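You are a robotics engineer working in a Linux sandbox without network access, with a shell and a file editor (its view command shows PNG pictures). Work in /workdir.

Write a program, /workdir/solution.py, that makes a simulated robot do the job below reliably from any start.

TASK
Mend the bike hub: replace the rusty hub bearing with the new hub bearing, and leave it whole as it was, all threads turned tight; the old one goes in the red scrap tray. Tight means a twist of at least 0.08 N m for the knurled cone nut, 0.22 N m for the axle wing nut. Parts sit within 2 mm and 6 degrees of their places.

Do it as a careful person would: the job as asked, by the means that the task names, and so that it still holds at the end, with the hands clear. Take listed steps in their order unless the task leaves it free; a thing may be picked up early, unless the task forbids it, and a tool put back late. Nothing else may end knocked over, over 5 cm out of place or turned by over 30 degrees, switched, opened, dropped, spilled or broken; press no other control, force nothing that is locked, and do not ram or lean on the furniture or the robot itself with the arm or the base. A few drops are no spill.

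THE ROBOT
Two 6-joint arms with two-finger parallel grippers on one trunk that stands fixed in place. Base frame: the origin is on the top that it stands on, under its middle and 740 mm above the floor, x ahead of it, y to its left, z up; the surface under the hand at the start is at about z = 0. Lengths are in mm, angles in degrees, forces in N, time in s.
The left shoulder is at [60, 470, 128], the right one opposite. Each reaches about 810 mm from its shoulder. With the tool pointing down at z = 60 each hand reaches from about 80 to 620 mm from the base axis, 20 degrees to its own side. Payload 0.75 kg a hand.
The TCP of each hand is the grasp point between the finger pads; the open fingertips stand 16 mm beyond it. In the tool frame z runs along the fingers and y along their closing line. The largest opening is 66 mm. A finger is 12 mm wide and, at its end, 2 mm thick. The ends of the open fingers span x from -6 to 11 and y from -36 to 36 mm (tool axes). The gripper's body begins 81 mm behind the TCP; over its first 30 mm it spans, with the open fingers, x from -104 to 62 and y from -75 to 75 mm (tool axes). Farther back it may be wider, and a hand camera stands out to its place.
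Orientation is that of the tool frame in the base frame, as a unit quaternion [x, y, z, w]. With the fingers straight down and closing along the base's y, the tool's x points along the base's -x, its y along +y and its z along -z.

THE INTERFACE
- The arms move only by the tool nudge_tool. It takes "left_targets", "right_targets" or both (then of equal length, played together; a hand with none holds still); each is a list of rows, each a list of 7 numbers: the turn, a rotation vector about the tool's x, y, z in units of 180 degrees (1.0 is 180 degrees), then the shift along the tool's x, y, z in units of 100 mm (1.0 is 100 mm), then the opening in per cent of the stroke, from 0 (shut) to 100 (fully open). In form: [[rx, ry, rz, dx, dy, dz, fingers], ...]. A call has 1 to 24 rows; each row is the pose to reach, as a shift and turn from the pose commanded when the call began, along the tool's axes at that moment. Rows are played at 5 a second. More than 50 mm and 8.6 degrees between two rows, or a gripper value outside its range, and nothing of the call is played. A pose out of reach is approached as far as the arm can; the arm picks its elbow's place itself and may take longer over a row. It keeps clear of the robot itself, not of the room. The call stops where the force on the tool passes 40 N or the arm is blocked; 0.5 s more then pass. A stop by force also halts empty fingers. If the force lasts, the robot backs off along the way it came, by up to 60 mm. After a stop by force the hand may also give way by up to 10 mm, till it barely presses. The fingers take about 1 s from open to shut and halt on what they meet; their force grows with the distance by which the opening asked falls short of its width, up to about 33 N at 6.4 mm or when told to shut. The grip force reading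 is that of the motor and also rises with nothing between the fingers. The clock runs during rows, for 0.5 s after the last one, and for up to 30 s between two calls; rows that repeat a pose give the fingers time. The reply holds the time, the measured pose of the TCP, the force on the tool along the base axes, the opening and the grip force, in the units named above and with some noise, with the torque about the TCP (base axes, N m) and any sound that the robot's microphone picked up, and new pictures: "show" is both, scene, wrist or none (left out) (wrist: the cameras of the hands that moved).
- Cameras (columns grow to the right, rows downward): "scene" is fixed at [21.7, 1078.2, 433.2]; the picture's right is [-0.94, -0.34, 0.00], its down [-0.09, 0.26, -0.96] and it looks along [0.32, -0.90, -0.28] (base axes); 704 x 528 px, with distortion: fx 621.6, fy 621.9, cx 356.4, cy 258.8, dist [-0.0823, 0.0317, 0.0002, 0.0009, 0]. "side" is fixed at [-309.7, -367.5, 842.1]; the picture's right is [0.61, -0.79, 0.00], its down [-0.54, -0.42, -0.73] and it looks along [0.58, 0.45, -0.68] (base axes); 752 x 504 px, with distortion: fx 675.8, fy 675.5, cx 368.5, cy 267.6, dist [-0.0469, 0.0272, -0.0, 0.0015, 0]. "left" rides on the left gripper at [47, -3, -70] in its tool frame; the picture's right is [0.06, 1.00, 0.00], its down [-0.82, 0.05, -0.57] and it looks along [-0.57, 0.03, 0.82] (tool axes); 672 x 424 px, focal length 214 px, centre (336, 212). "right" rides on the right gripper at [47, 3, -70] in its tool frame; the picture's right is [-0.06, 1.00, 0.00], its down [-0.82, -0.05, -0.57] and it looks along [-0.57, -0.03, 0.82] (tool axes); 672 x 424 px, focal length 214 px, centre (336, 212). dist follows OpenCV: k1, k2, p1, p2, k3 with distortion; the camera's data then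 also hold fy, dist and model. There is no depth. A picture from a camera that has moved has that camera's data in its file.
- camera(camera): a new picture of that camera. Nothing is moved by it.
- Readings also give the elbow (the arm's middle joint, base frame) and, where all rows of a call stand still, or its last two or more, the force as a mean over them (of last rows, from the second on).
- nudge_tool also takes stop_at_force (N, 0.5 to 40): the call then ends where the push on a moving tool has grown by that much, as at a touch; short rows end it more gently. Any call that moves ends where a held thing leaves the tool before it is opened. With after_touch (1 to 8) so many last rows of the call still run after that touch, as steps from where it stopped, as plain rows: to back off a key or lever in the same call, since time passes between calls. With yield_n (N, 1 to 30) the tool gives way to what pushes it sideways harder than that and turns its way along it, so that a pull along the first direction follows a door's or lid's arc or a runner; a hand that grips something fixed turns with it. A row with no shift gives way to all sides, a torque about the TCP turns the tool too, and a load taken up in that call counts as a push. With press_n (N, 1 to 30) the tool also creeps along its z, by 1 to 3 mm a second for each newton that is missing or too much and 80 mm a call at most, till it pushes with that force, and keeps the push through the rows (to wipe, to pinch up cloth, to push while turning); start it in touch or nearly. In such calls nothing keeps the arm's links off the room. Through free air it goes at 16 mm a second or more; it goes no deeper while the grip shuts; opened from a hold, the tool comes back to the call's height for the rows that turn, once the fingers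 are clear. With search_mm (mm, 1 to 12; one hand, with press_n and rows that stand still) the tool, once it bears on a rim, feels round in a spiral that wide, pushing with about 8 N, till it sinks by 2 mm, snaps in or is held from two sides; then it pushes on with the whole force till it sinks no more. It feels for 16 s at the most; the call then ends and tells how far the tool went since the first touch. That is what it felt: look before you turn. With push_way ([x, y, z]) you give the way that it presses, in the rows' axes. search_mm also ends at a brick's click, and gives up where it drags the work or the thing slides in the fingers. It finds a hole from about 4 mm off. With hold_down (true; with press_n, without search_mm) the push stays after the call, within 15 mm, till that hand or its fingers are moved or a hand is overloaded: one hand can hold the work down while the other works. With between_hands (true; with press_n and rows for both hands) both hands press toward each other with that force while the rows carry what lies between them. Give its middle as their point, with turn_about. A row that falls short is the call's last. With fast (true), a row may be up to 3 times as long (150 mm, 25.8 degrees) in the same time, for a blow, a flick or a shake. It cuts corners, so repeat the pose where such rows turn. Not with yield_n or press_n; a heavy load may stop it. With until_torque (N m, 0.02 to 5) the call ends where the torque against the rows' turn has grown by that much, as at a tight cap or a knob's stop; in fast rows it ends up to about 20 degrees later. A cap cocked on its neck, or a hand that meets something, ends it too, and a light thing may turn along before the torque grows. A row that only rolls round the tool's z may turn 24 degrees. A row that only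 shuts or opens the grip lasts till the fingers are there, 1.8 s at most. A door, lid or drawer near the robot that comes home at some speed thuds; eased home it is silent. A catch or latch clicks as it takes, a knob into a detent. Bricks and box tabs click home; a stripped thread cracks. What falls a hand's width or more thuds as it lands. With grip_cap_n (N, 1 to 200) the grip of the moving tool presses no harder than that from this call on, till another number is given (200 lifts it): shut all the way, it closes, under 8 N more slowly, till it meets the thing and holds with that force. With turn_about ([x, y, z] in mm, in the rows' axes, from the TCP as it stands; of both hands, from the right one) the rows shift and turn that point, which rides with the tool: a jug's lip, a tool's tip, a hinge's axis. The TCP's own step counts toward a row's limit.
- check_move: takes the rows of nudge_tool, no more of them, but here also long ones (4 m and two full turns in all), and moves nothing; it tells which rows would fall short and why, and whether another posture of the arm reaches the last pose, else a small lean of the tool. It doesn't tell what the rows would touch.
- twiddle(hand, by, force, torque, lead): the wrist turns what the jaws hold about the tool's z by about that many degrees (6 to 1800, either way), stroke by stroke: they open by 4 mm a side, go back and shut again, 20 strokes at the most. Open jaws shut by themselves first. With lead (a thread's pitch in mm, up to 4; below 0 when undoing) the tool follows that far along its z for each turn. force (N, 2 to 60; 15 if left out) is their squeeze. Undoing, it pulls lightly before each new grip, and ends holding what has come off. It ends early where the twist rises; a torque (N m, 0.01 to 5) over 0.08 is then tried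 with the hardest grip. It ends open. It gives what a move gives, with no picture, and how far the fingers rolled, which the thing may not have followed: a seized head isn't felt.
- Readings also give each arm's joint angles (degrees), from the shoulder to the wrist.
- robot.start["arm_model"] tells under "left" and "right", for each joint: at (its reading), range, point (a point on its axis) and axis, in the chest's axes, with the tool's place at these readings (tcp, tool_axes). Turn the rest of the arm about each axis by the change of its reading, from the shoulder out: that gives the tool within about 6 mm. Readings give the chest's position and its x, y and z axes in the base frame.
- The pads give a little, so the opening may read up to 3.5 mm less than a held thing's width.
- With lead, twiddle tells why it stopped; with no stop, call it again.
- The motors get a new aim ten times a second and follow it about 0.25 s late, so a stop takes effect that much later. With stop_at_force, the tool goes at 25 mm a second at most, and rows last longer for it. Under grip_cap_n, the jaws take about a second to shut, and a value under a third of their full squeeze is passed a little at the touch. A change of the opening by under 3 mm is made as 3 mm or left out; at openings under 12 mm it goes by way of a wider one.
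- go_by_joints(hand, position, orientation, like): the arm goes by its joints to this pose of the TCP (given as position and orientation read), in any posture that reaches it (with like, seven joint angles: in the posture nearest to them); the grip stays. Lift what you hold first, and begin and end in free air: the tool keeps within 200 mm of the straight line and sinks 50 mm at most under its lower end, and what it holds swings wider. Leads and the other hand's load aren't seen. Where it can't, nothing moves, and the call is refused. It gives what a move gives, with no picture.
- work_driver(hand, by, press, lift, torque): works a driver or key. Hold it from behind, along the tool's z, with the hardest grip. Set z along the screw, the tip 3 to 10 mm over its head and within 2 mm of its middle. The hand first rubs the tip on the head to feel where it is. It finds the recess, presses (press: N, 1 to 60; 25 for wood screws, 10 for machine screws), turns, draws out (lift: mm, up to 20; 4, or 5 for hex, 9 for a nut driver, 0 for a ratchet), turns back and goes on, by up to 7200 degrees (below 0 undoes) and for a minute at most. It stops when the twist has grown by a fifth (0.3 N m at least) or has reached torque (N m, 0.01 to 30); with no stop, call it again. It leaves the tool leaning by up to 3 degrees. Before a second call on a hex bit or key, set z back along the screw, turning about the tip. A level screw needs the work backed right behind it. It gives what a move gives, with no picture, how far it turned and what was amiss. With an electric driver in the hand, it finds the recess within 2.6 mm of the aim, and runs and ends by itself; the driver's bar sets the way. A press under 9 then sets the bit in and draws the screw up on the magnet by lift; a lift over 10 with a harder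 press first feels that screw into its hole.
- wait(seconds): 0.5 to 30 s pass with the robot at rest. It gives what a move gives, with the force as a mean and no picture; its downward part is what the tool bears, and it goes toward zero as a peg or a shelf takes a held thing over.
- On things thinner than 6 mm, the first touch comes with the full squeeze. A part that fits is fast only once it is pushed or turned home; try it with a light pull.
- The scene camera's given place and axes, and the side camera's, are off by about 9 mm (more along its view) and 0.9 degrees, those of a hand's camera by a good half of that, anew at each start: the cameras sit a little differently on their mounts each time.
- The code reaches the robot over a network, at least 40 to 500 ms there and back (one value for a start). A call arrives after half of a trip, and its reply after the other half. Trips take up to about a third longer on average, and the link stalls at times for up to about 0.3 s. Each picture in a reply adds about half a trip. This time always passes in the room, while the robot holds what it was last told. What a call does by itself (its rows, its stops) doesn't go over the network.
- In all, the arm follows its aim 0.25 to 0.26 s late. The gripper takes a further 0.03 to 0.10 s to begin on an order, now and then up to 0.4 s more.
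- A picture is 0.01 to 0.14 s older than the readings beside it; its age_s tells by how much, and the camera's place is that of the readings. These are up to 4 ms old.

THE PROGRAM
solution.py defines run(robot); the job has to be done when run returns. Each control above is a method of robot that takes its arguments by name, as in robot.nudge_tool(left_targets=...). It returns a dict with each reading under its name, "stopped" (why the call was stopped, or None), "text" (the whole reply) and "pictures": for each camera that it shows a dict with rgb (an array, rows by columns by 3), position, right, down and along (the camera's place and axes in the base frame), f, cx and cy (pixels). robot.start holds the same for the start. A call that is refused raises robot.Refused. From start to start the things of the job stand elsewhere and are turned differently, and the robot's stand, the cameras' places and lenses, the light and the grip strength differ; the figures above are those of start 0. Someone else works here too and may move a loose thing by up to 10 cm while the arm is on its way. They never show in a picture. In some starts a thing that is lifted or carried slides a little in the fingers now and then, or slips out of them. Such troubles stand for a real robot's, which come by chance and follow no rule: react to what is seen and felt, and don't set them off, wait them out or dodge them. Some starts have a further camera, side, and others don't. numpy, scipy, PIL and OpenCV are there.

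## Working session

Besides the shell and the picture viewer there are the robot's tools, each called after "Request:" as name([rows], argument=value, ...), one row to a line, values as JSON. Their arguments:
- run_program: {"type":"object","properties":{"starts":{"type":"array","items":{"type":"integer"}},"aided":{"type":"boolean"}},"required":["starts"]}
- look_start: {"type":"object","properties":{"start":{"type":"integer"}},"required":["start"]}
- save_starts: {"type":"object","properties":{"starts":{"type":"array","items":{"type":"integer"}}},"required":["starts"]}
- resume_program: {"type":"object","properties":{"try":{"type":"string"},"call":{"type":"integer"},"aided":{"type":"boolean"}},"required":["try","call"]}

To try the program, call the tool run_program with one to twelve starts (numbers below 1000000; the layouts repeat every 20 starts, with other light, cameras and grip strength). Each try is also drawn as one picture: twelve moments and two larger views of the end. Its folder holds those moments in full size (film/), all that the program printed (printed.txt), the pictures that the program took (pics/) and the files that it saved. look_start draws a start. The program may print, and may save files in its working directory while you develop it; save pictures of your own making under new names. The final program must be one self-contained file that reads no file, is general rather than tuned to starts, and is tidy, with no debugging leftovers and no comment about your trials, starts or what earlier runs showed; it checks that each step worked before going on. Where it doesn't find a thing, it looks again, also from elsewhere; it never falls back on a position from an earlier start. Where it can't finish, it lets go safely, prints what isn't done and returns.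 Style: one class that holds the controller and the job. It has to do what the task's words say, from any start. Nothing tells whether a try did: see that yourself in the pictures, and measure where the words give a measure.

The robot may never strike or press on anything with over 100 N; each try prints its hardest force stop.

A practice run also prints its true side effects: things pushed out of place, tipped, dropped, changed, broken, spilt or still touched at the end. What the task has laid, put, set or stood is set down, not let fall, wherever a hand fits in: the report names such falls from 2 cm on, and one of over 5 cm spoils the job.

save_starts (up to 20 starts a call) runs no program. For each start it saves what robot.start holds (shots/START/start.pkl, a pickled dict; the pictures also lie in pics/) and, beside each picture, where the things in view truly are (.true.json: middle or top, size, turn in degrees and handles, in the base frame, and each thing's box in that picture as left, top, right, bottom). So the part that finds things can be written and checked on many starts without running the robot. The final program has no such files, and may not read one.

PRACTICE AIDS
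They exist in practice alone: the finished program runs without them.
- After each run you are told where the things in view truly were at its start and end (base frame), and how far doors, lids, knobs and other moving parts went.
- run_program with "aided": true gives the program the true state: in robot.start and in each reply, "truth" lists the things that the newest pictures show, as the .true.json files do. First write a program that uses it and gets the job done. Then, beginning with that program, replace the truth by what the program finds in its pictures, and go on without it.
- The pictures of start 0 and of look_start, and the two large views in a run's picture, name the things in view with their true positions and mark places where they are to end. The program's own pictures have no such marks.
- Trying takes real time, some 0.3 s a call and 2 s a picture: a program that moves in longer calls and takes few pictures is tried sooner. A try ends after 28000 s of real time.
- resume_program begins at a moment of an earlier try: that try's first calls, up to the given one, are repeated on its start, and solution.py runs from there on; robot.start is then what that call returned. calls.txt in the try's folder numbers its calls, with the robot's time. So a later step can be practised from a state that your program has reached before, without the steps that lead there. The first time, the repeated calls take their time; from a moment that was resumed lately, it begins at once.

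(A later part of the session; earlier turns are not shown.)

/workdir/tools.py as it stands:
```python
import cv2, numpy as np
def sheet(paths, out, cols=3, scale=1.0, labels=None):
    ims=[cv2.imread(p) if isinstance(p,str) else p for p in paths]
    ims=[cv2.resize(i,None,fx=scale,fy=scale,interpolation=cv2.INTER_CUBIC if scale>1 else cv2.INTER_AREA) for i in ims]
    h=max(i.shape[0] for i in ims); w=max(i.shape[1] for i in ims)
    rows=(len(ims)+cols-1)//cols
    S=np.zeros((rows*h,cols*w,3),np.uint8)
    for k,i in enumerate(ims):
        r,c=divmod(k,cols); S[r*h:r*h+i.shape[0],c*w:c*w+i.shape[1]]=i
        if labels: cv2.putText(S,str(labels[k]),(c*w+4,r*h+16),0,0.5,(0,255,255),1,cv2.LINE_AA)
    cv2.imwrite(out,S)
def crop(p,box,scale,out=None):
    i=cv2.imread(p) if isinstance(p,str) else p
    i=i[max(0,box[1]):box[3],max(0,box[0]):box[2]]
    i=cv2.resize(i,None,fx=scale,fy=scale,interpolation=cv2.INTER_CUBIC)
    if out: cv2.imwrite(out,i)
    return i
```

View /workdir/tmp/a.png

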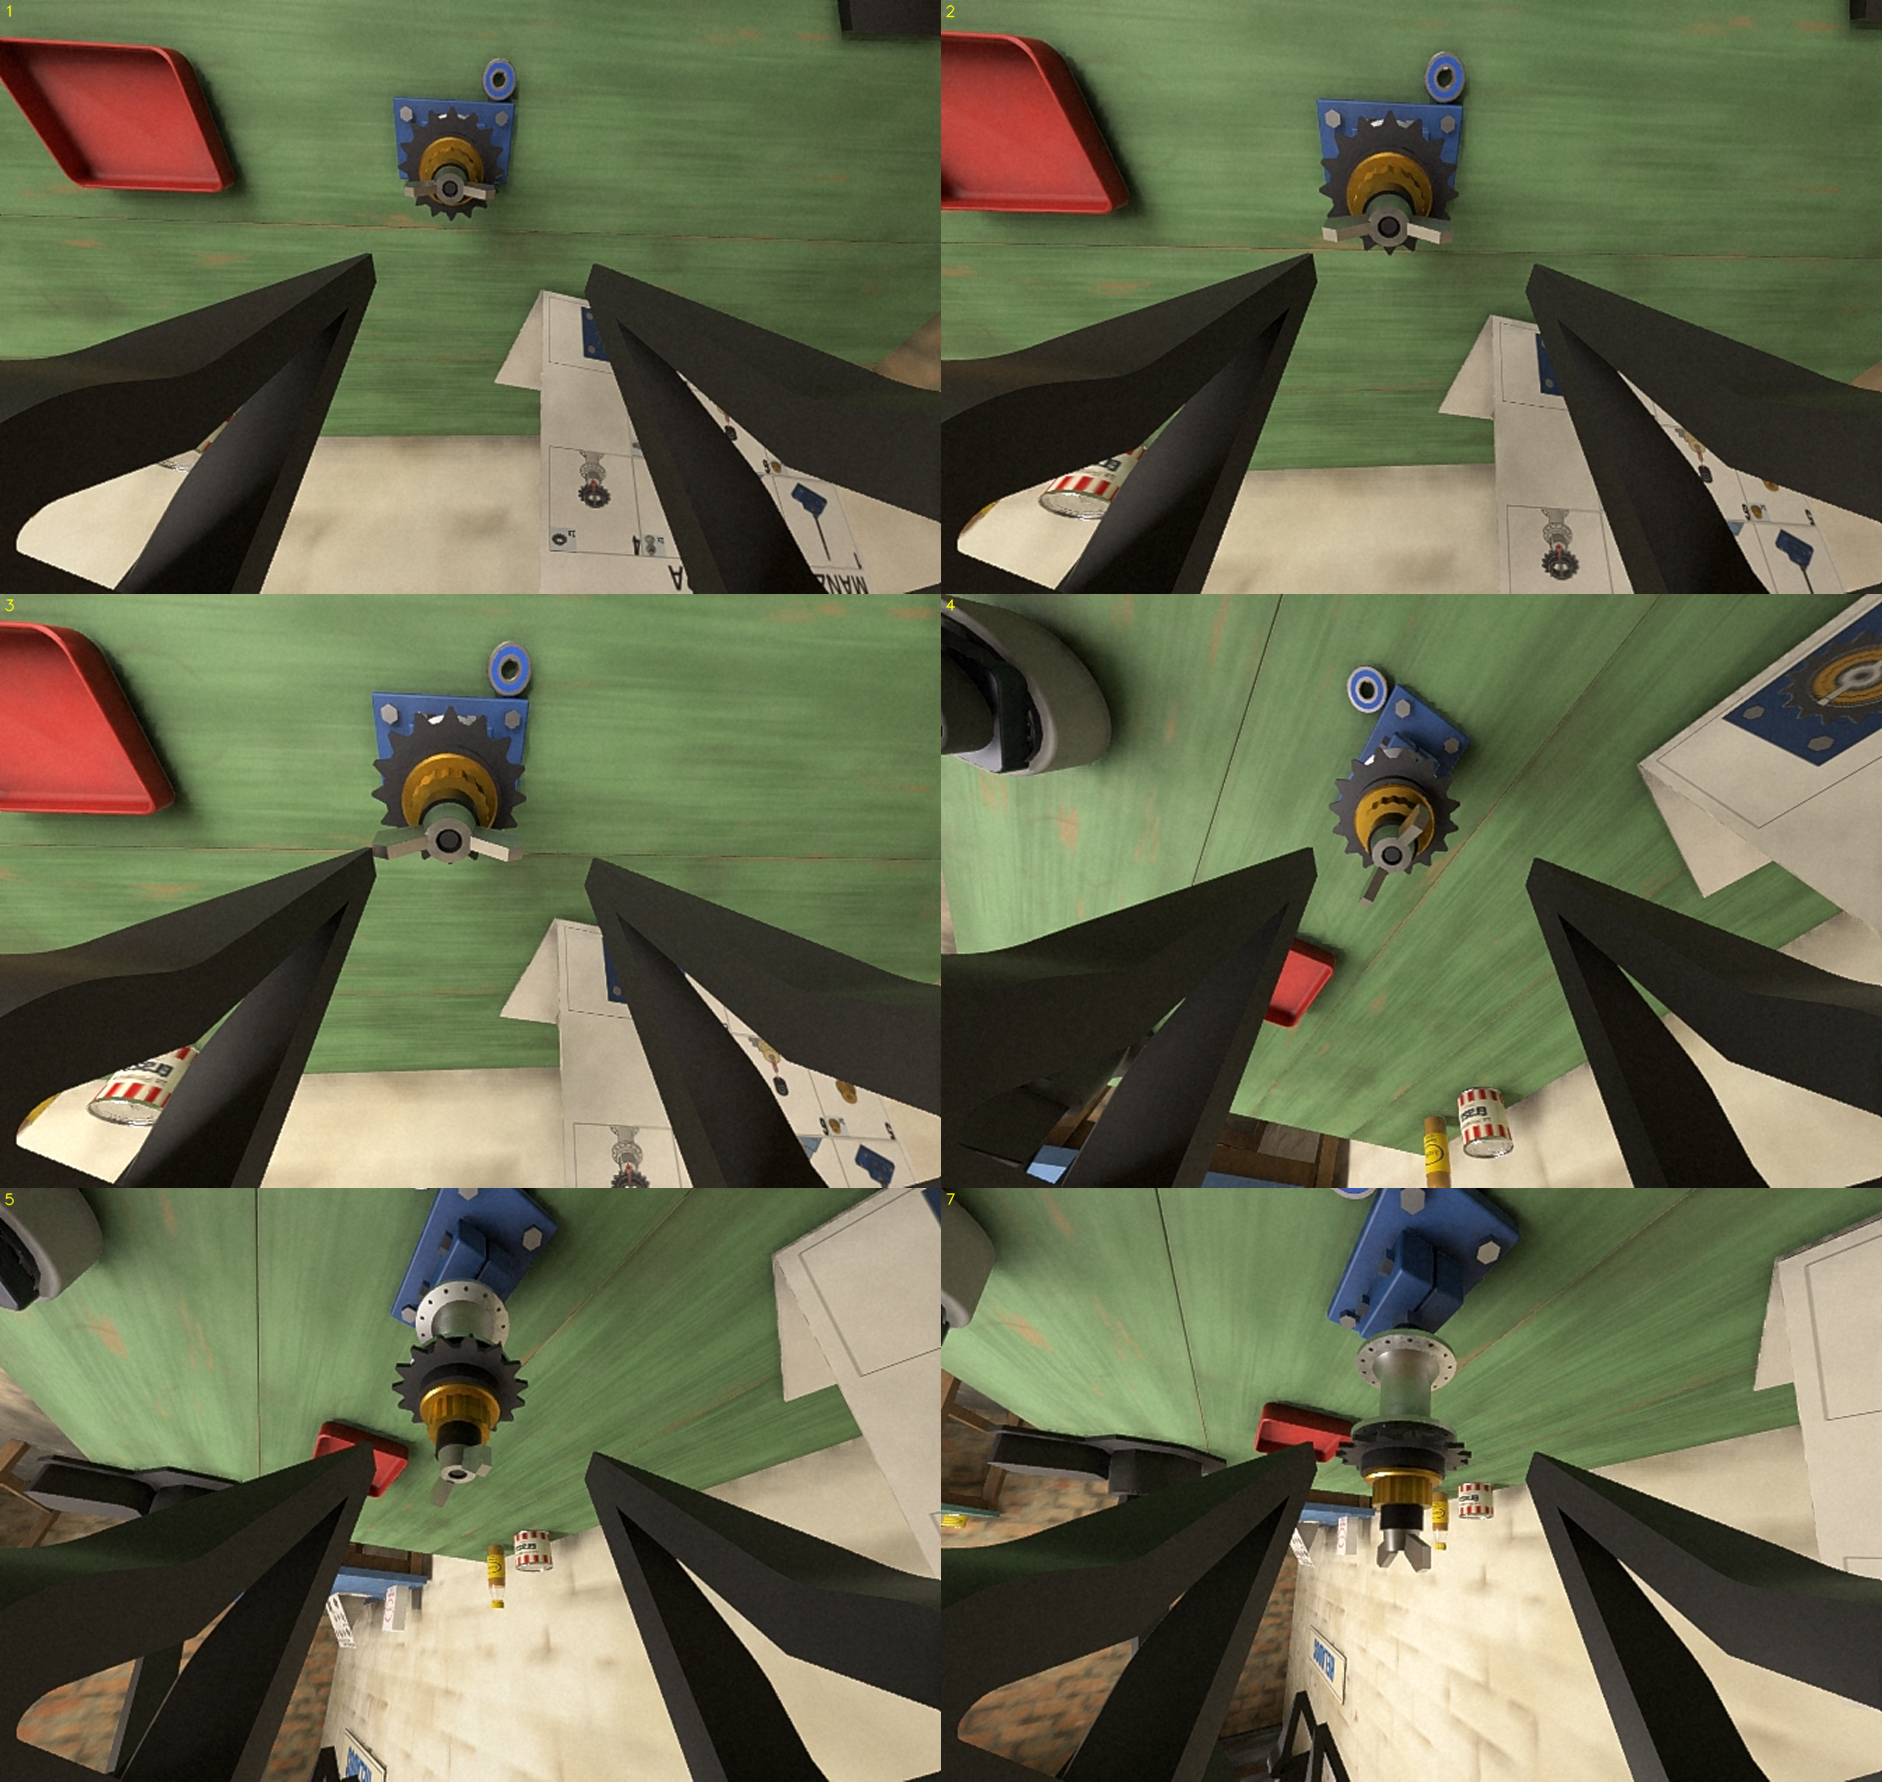

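View /workdir/tmp/b.png

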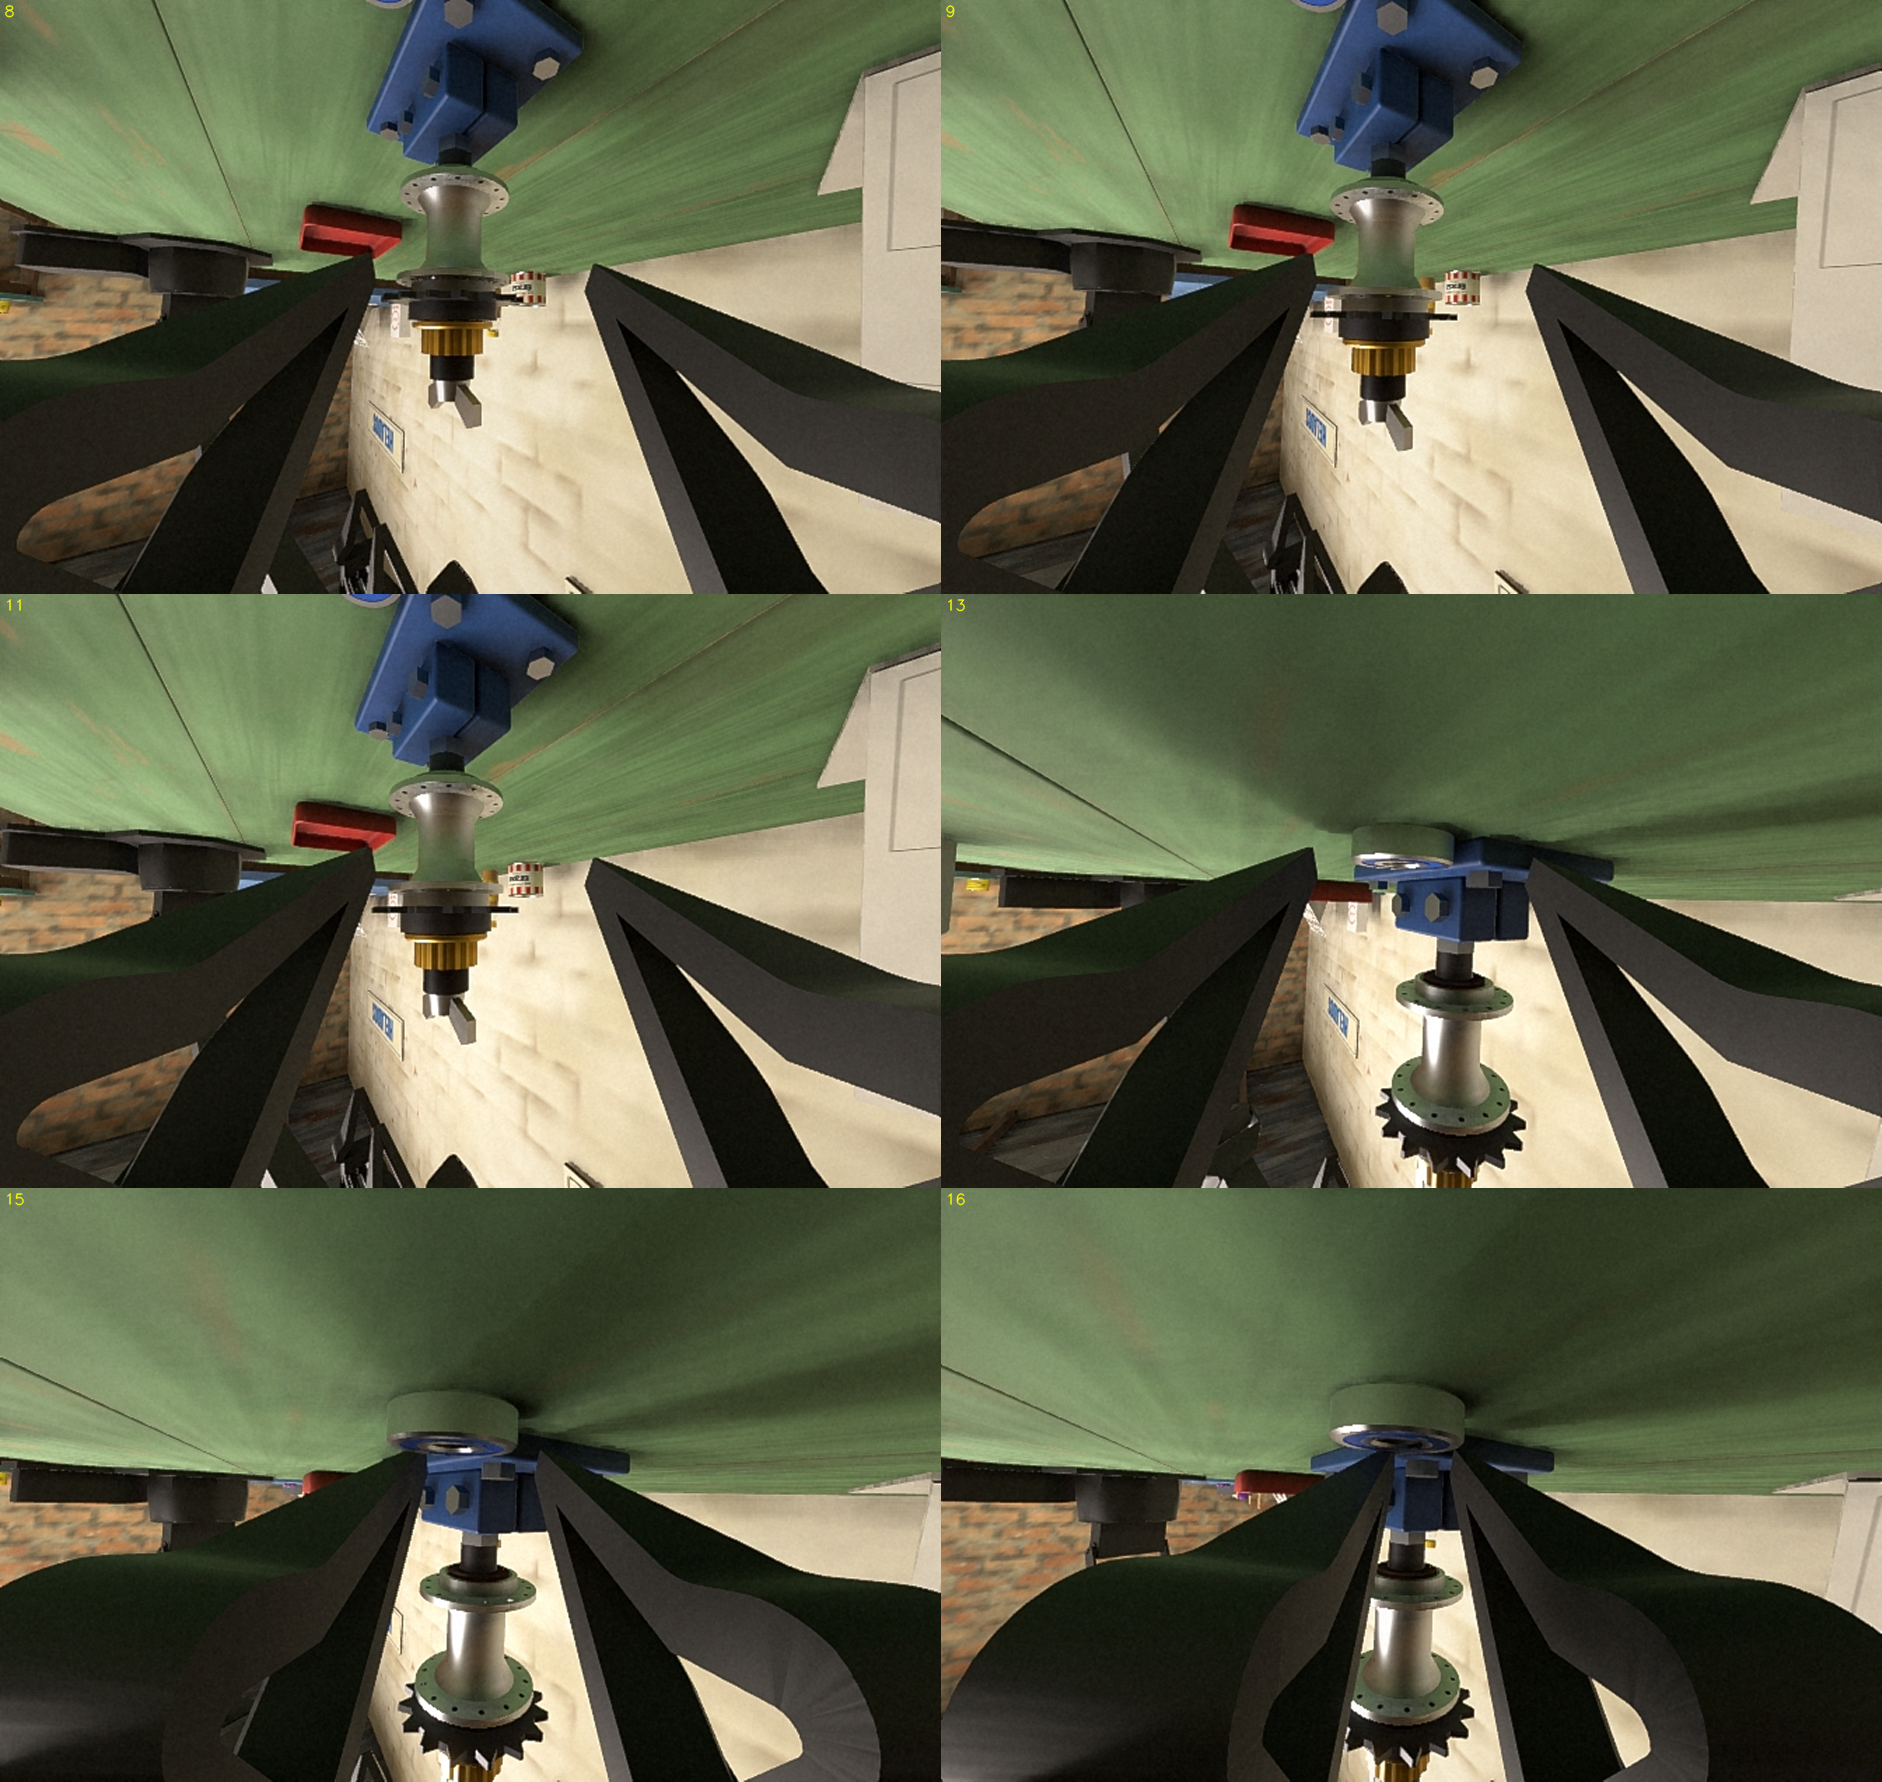

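```bash
cd /workdir; python3 -c "
from tools import *
d='runs/002_start0/pics/'
a=crop(d+'003_left.png',(240,20,420,210),5); b=crop(d+'008_left.png',(240,0,430,320),5); 
cv2.imwrite('tmp/a.png',a); cv2.imwrite('tmp/b.png',b)
crop(d+'013_left.png',(260,150,500,424),5,'tmp/c.png')
"
```

```text
(no output)
```

View /workdir/tmp/a.png

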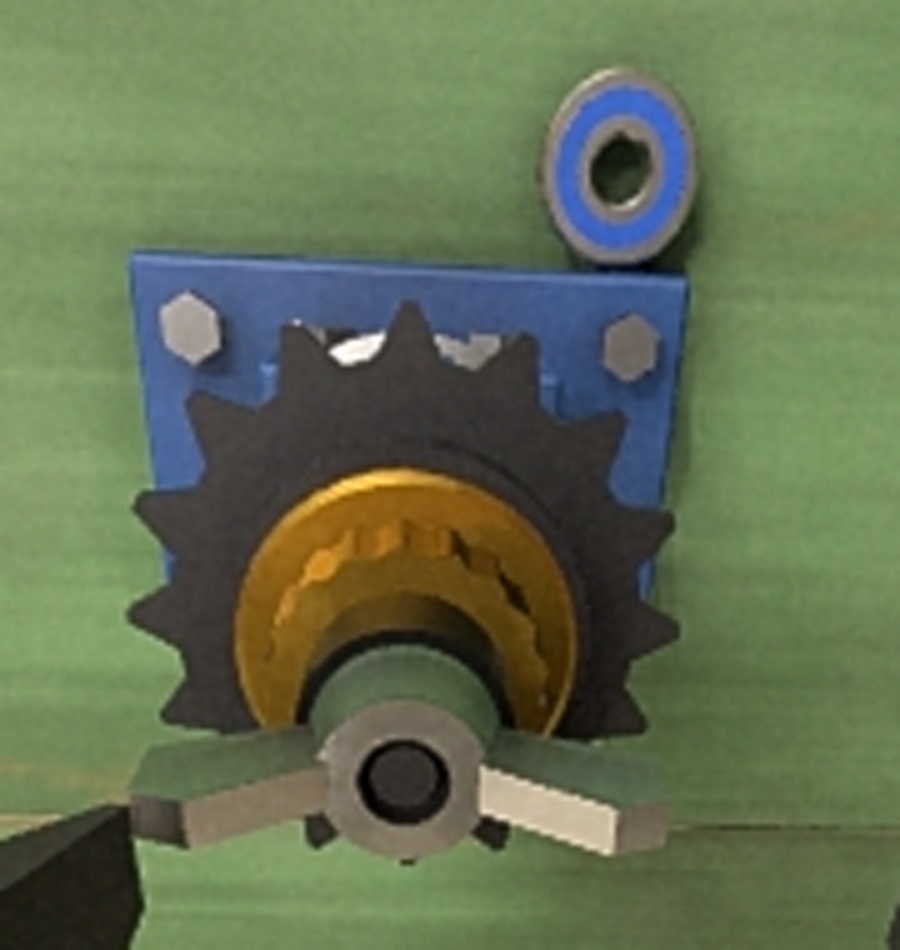

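View /workdir/tmp/b.png

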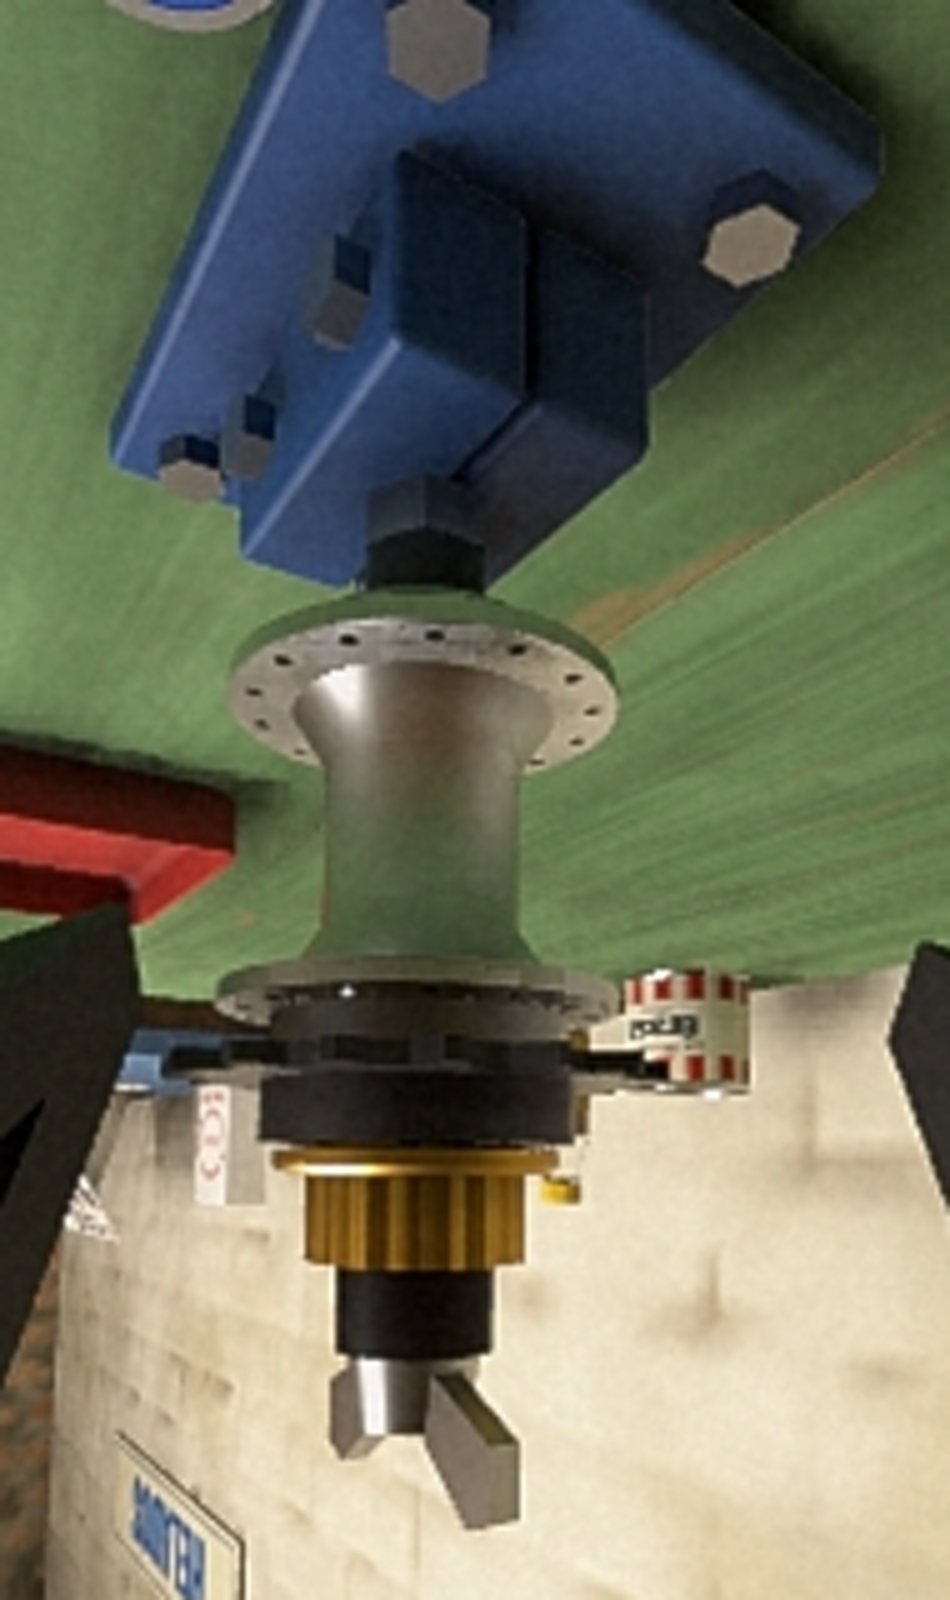

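View /workdir/tmp/c.png

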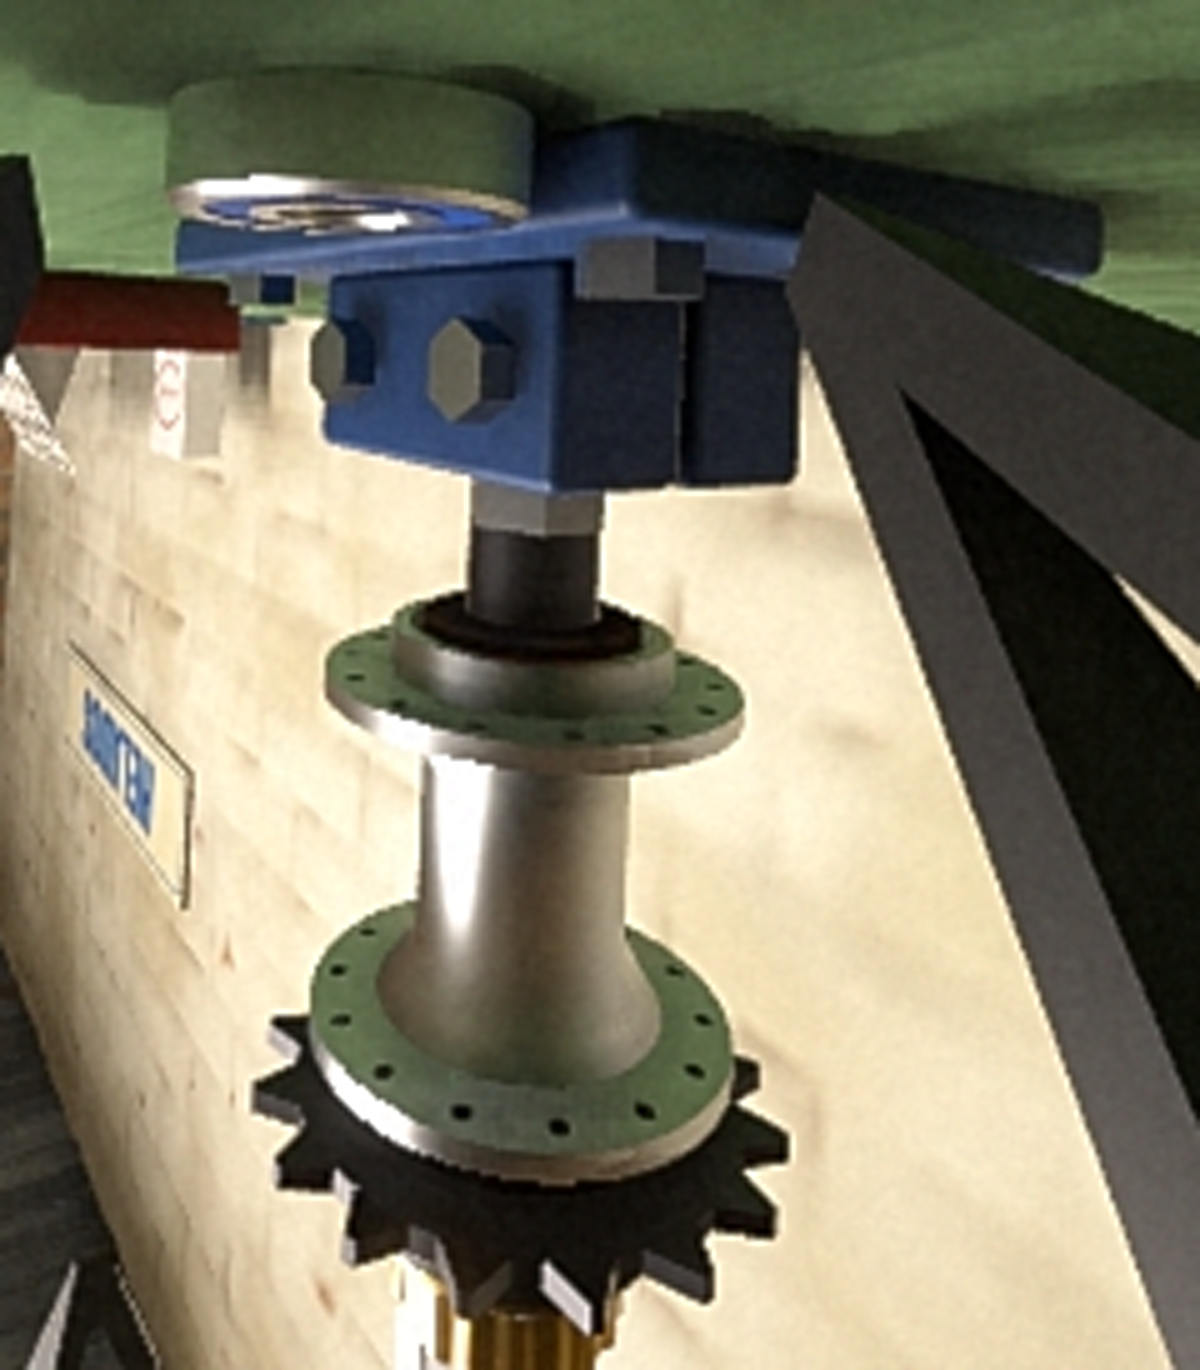

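```bash
cd /workdir; mkdir -p dev; cat > dev/arm.py <<'E'
import os, sys, pickle, time
import numpy as np
from scipy.spatial.transform import Rotation as Rot
np.set_printoptions(precision=2, suppress=True, linewidth=220)

def rot(v): return Rot.from_rotvec(v).as_matrix()
def rotvec(R): return Rot.from_matrix(R).as_rotvec()
DOWN=np.array([[-1.,0,0],[0,1,0],[0,0,-1]])
def orient(yaw, tilt=0):
    return rot([0,0,np.radians(yaw)])@rot([0,-np.radians(tilt),0])@DOWN
J=[0,1,3,4,5,6]
class Kin:
    def __init__(s,m,chest=(0,0,128.)):
        s.q0=np.radians(np.array(m['at'])[J]); s.lim=np.radians(np.array(m['range'])[J])
        s.pt=np.array(m['point'])[J]+chest; s.ax=np.array(m['axis'])[J]; s.ax/=np.linalg.norm(s.ax,axis=1)[:,None]
        s.tcp=np.array(m['tcp'])+chest; s.R0=Rot.from_matrix(np.array(m['tool_axes']).T).as_matrix()
    def fk(s,q,full=False):
        R=np.eye(3); t=np.zeros(3); pts=[]; axs=[]
        for i in range(6):
            p=R@s.pt[i]+t; a=R@s.ax[i]; pts.append(p); axs.append(a)
            Q=rot(a*(q[i]-s.q0[i])); R=Q@R; t=Q@(t-p)+p
        P=R@s.tcp+t; RR=R@s.R0
        if not full: return P,RR
        axs=np.array(axs); pts=np.array(pts)
        return P,RR,np.vstack([np.cross(axs,P-pts).T,axs.T]),pts
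    def ik(s,p,R,q):
        q=np.array(q,float)
        for _ in range(40):
            P,RR,Jm,_p=s.fk(q,True)
            e=np.r_[(p-P)/300,rotvec(R@RR.T)]; Jm[:3]/=300
            if np.abs(e).max()<1e-5: return q
            d=np.linalg.solve(Jm.T@Jm+1e-5*np.eye(6),Jm.T@e); q+=d*min(1,0.3/np.abs(d).max())
        return None

class Arm:
    def __init__(s, robot, h, state=None):
        s.r=robot; s.h=h; s.last=robot.start; s.log=[]
        s.kin=Kin(pickle.load(open('/workdir/shots/0/start.pkl','rb'))['arm_model'][h])
        s.p,s.R=s.meas(); s.g=100
        if state is not None: s.p,s.R,s.g=state
    def meas(s):
        return np.array(s.last[s.h+'_position']), Rot.from_quat(s.last[s.h+'_orientation']).as_matrix()
    def q(s): return np.radians(np.array(s.last[s.h+'_joint angles'])[J])
    def note(s,r,tag=''):
        s.last=r
        mp,mR=s.meas(); h=s.h
        extra=[l for l in r['text'].split('\n') if not l.startswith(('t:','left_','right_','chest','left joints','right joints','stops so'))]
        print(len(s.log)+1,tag,'t',r['t'],'cmd',s.p,'err',mp-s.p,np.degrees(rotvec(mR@s.R.T)),'F',r[h+'_wrist_force'],r[h+'_moment'],'gap',r[h+'_finger_gap'],r[h+'_gripper_force'],'q',np.degrees(s.q()),extra)
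        s.log.append(dict(tag=tag,cmd=(s.p.copy(),s.R.copy(),s.g),r={k:v for k,v in r.items() if k!='pictures'},pics=r.get('pictures',{})))
        return r
    def save(s): pickle.dump(s.log,open('log.pkl','wb'))
    def move(s,p=None,R=None,g=None,step=30,hold=1,turn=8,tag='',**kw):
        p=s.p if p is None else np.array(p,float); R=s.R if R is None else R; g=s.g if g is None else g
        rv=rotvec(s.R.T@R); d=s.R.T@(p-s.p)
        n=max(1,int(np.ceil(max(np.linalg.norm(d)/step,np.degrees(np.linalg.norm(rv))/turn))))
        if n+hold>24:
            s.move((s.p+p)/2,s.R@rot(rv/2),g,step,0,turn); return s.move(p,R,g,step,hold,turn,tag,**kw)
        q=s.q()
        for k in range(1,n+1):
            q=s.kin.ik(s.p+(p-s.p)*k/n,s.R@rot(rv*k/n),q)
            if q is None or (q<s.kin.lim[:,0]+0.02).any() or (q>s.kin.lim[:,1]-0.02).any() or q[4]<0.2:
                raise RuntimeError(f'unreachable {p} {None if q is None else np.degrees(q)}')
        rows=[list(rv*k/n/np.pi)+list(d*k/n/100)+[g] for k in range(1,n+1)]
        rows+= [rows[-1]]*hold
        r=s.r.nudge_tool(**{s.h+'_targets':rows},**kw)
        s.p,s.R,s.g=p,R,g
        s.note(r,tag)
        if r['stopped'] and 'measured one' in r['stopped']: s.p,s.R=s.meas()
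        mp,mR=s.meas()
        if np.linalg.norm(mp-s.p)>25 and not kw.get('press_n'): raise RuntimeError('lost')
        return r
    def look(s):
        r=s.r.camera(camera=s.h); s.log.append(dict(tag='look',cmd=(s.p.copy(),s.R.copy(),s.g),r={k:v for k,v in s.last.items() if k!='pictures'},pics=r['pictures'])); return r['pictures'][s.h]
E
cat > solution.py <<'E'
import sys; sys.path.insert(0,'/workdir/dev')
from arm import *
def run(robot):
    L=Arm(robot,'left')
    try:
        hub=np.array([260,100,0.])
        W=dict(show='wrist')
        L.move(hub+[0,0,300],orient(-60),**W)
        for g in (70,40,0,100): L.move(g=g,hold=6,**W)
        for yaw,tilt,back,z in [(-60,0,0,240),(-60,0,0,200),(-60,0,-30,200),(-60,0,30,200),(-60,20,40,210),(-60,35,65,190),(-90,25,60,210),(-120,25,60,220),(-150,0,0,220),(-180,0,0,220),(-180,25,60,210),(-120,0,0,220),(-30,25,60,210),(0,25,60,210),(0,0,0,220),(45,0,0,220),(45,25,60,220),(90,0,0,220),(0,0,0,220),(-60,0,0,220)]:
            u=np.array([np.cos(np.radians(yaw)),np.sin(np.radians(yaw)),0])
            L.move(hub-u*back+[0,0,z],orient(yaw,tilt),hold=2,**W)
        # small steps
        for ax in range(3):
            for d in [1,1,1,1,1,1,-1,-1,-1,-1,-1,-1,-1,-1,-1,-1]:
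                L.move(L.p+np.eye(3)[ax]*d,hold=1,**(W if ax<2 else {}))
        for k in range(3): L.note(robot.wait(seconds=3),'wait')
    finally: L.save()
E
```

```text
(no output)
```

Request:
run_program(starts=[0])

```text
start 0: the program ran to its end; ended at 126 s after 76 calls; force stops 0; side effects: none; picture: runs/003_start0/film.png
truly, at the start (base frame, mm): new hub bearing middle [209.0, 139.0, 5.0], turned 115.0 degrees; flanged hub shell middle [260.0, 100.0, 93.0], turned -90.0 degrees; three-lug sprocket middle [260.0, 100.0, 123.0], turned -90.0 degrees; axle spacer middle [260.0, 100.0, 150.0], turned -90.0 degrees; knurled cone nut middle [260.0, 100.0, 137.0], turned -90.0 degrees; axle wing nut middle [260.0, 100.0, 166.0], turned -90.0 degrees; scrap top [255.0, -190.0, 4.0], turned -90.0 degrees; red scrap tray middle [255.0, -190.0, 13.0], turned -90.0 degrees; bike hub leaflet middle [572.0, 400.0, 133.0], turned -104.0 degrees
truly, at the end (base frame, mm): new hub bearing middle [209.0, 139.0, 5.0], turned 115.0 degrees; flanged hub shell middle [260.0, 100.0, 93.0], turned -90.0 degrees; three-lug sprocket middle [260.0, 100.0, 123.0], turned -90.0 degrees; axle spacer middle [260.0, 100.0, 150.0], turned -90.0 degrees; knurled cone nut middle [260.0, 100.0, 137.0], turned -90.0 degrees; axle wing nut middle [260.0, 100.0, 166.0], turned -90.0 degrees; scrap top [255.0, -190.0, 4.0], turned -90.0 degrees; red scrap tray middle [255.0, -190.0, 13.0], turned -90.0 degrees; bike hub leaflet middle [572.0, 400.0, 133.0], turned -104.0 degrees
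, -0.03] gap 66.0 0.0 q [62.4 12.2 74.9 -0.2 93.   2.4] []
62  t 102.2 cmd [256.  96. 225.] err [-0.4  1.9 -0.4] [ 0.26 -0.02  0.16] F [-5.7, 12.3, -6.7] [-0.33, -0.08, -0.02] gap 66.0 0.1 q [62.4 12.2 74.7 -0.2 93.3  2.5] []
63  t 103.3 cmd [256.  96. 226.] err [-0.4  2.  -1. ] [ 0.36 -0.07  0.1 ] F [-6.1, 10.8, -6.9] [-0.3, -0.09, -0.02] gap 66.0 0.0 q [62.4 12.2 74.7 -0.2 93.4  2.5] []
64  t 104.4 cmd [256.  96. 225.] err [-0.6  1.7  0.1] [ 0.26 -0.02  0.1 ] F [-5.3, 10.1, -6.2] [-0.35, -0.09, 0.02] gap 66.0 0.0 q [62.4 12.3 74.6 -0.2 93.4  2.5] []
65  t 105.5 cmd [256.  96. 224.] err [-0.5  1.6  1.2] [ 0.26 -0.02  0.1 ] F [-1.6, 3.6, -1.4] [0.19, 0.17, -0.06] gap 66.0 0.1 q [62.4 12.3 74.6 -0.2 93.5  2.5] []
66  t 106.6 cmd [256.  96. 223.] err [-0.1  1.   2.2] [ 0.04 -0.16  0.1 ] F [-2.2, 3.4, 0.6] [0.26, 0.2, -0.02] gap 66.0 0.0 q [62.4 12.3 74.6 -0.2 93.2  2.5] []
67  t 107.7 cmd [256.  96. 222.] err [-0.1  0.9  3.1] [ 0.04 -0.16  0.1 ] F [-2.0, 5.1, -0.1] [0.24, 0.2, 0.0] gap 66.0 0.1 q [62.4 12.3 74.6 -0.2 93.2  2.5] []
68  t 108.8 cmd [256.  96. 221.] err [ 0.5 -0.3  3.9] [-0.17 -0.3   0.1 ] F [1.4, -3.5, 4.7] [0.28, 0.2, -0.02] gap 66.0 0.0 q [62.4 12.3 74.6 -0.2 92.9  2.5] []
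69  t 109.9 cmd [256.  96. 220.] err [ 0.8 -0.8  4.6] [-0.23 -0.4   0.1 ] F [0.6, -1.8, 5.2] [0.21, 0.18, 0.0] gap 66.0 0.0 q [62.4 12.3 74.6 -0.2 92.7  2.5] []
70  t 111.0 cmd [256.  96. 219.] err [0.6 0.  2.3] [-0.02 -0.26  0.1 ] F [3.0, -4.8, 6.2] [0.27, 0.2, 0.04] gap 66.0 0.0 q [62.4 12.3 75.2 -0.2 92.3  2.5] []
71  t 112.2 cmd [256.  96. 218.] err [ 0.6 -0.1  3. ] [-0.02 -0.26  0.1 ] F [1.7, -4.6, 5.4] [0.29, 0.19, -0.01] gap 66.0 0.1 q [62.4 12.4 75.3 -0.2 92.2  2.5] []
72  t 113.2 cmd [256.  96. 217.] err [ 0.5 -0.2  2.8] [-0.02 -0.26  0.1 ] F [2.4, -4.7, 5.7] [0.27, 0.18, 0.0] gap 66.0 0.0 q [62.4 12.4 75.5 -0.2 92.   2.5] []
73  t 114.3 cmd [256.  96. 216.] err [ 0.4 -0.3  2.8] [-0.02 -0.26  0.1 ] F [1.9, -3.5, 5.4] [0.2, 0.13, -0.03] gap 66.0 0.0 q [62.4 12.4 75.7 -0.2 91.8  2.5] []
74 wait t 118.0 cmd [256.  96. 216.] err [0.5 0.  2. ] [ 0.08 -0.31  0.1 ] F [1.8, -2.3, 4.5] [0.16, 0.1, 0.0] gap 66.0 0.1 q [62.4 12.4 75.8 -0.3 91.8  2.5] []
75 wait t 121.7 cmd [256.  96. 216.] err [0.4 0.1 1.5] [ 0.14 -0.21  0.1 ] F [1.2, -2.5, 1.7] [0.14, 0.13, 0.01] gap 66.0 0.0 q [62.4 12.4 75.9 -0.3 91.8  2.5] []
76 wait t 125.4 cmd [256.  96. 216.] err [0.3 0.2 1.2] [ 0.24 -0.27  0.1 ] F [1.5, -0.7, 1.3] [0.09, 0.08, -0.05] gap 66.0 0.1 q [62.4 12.4 75.9 -0.3 91.8  2.5] []
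```

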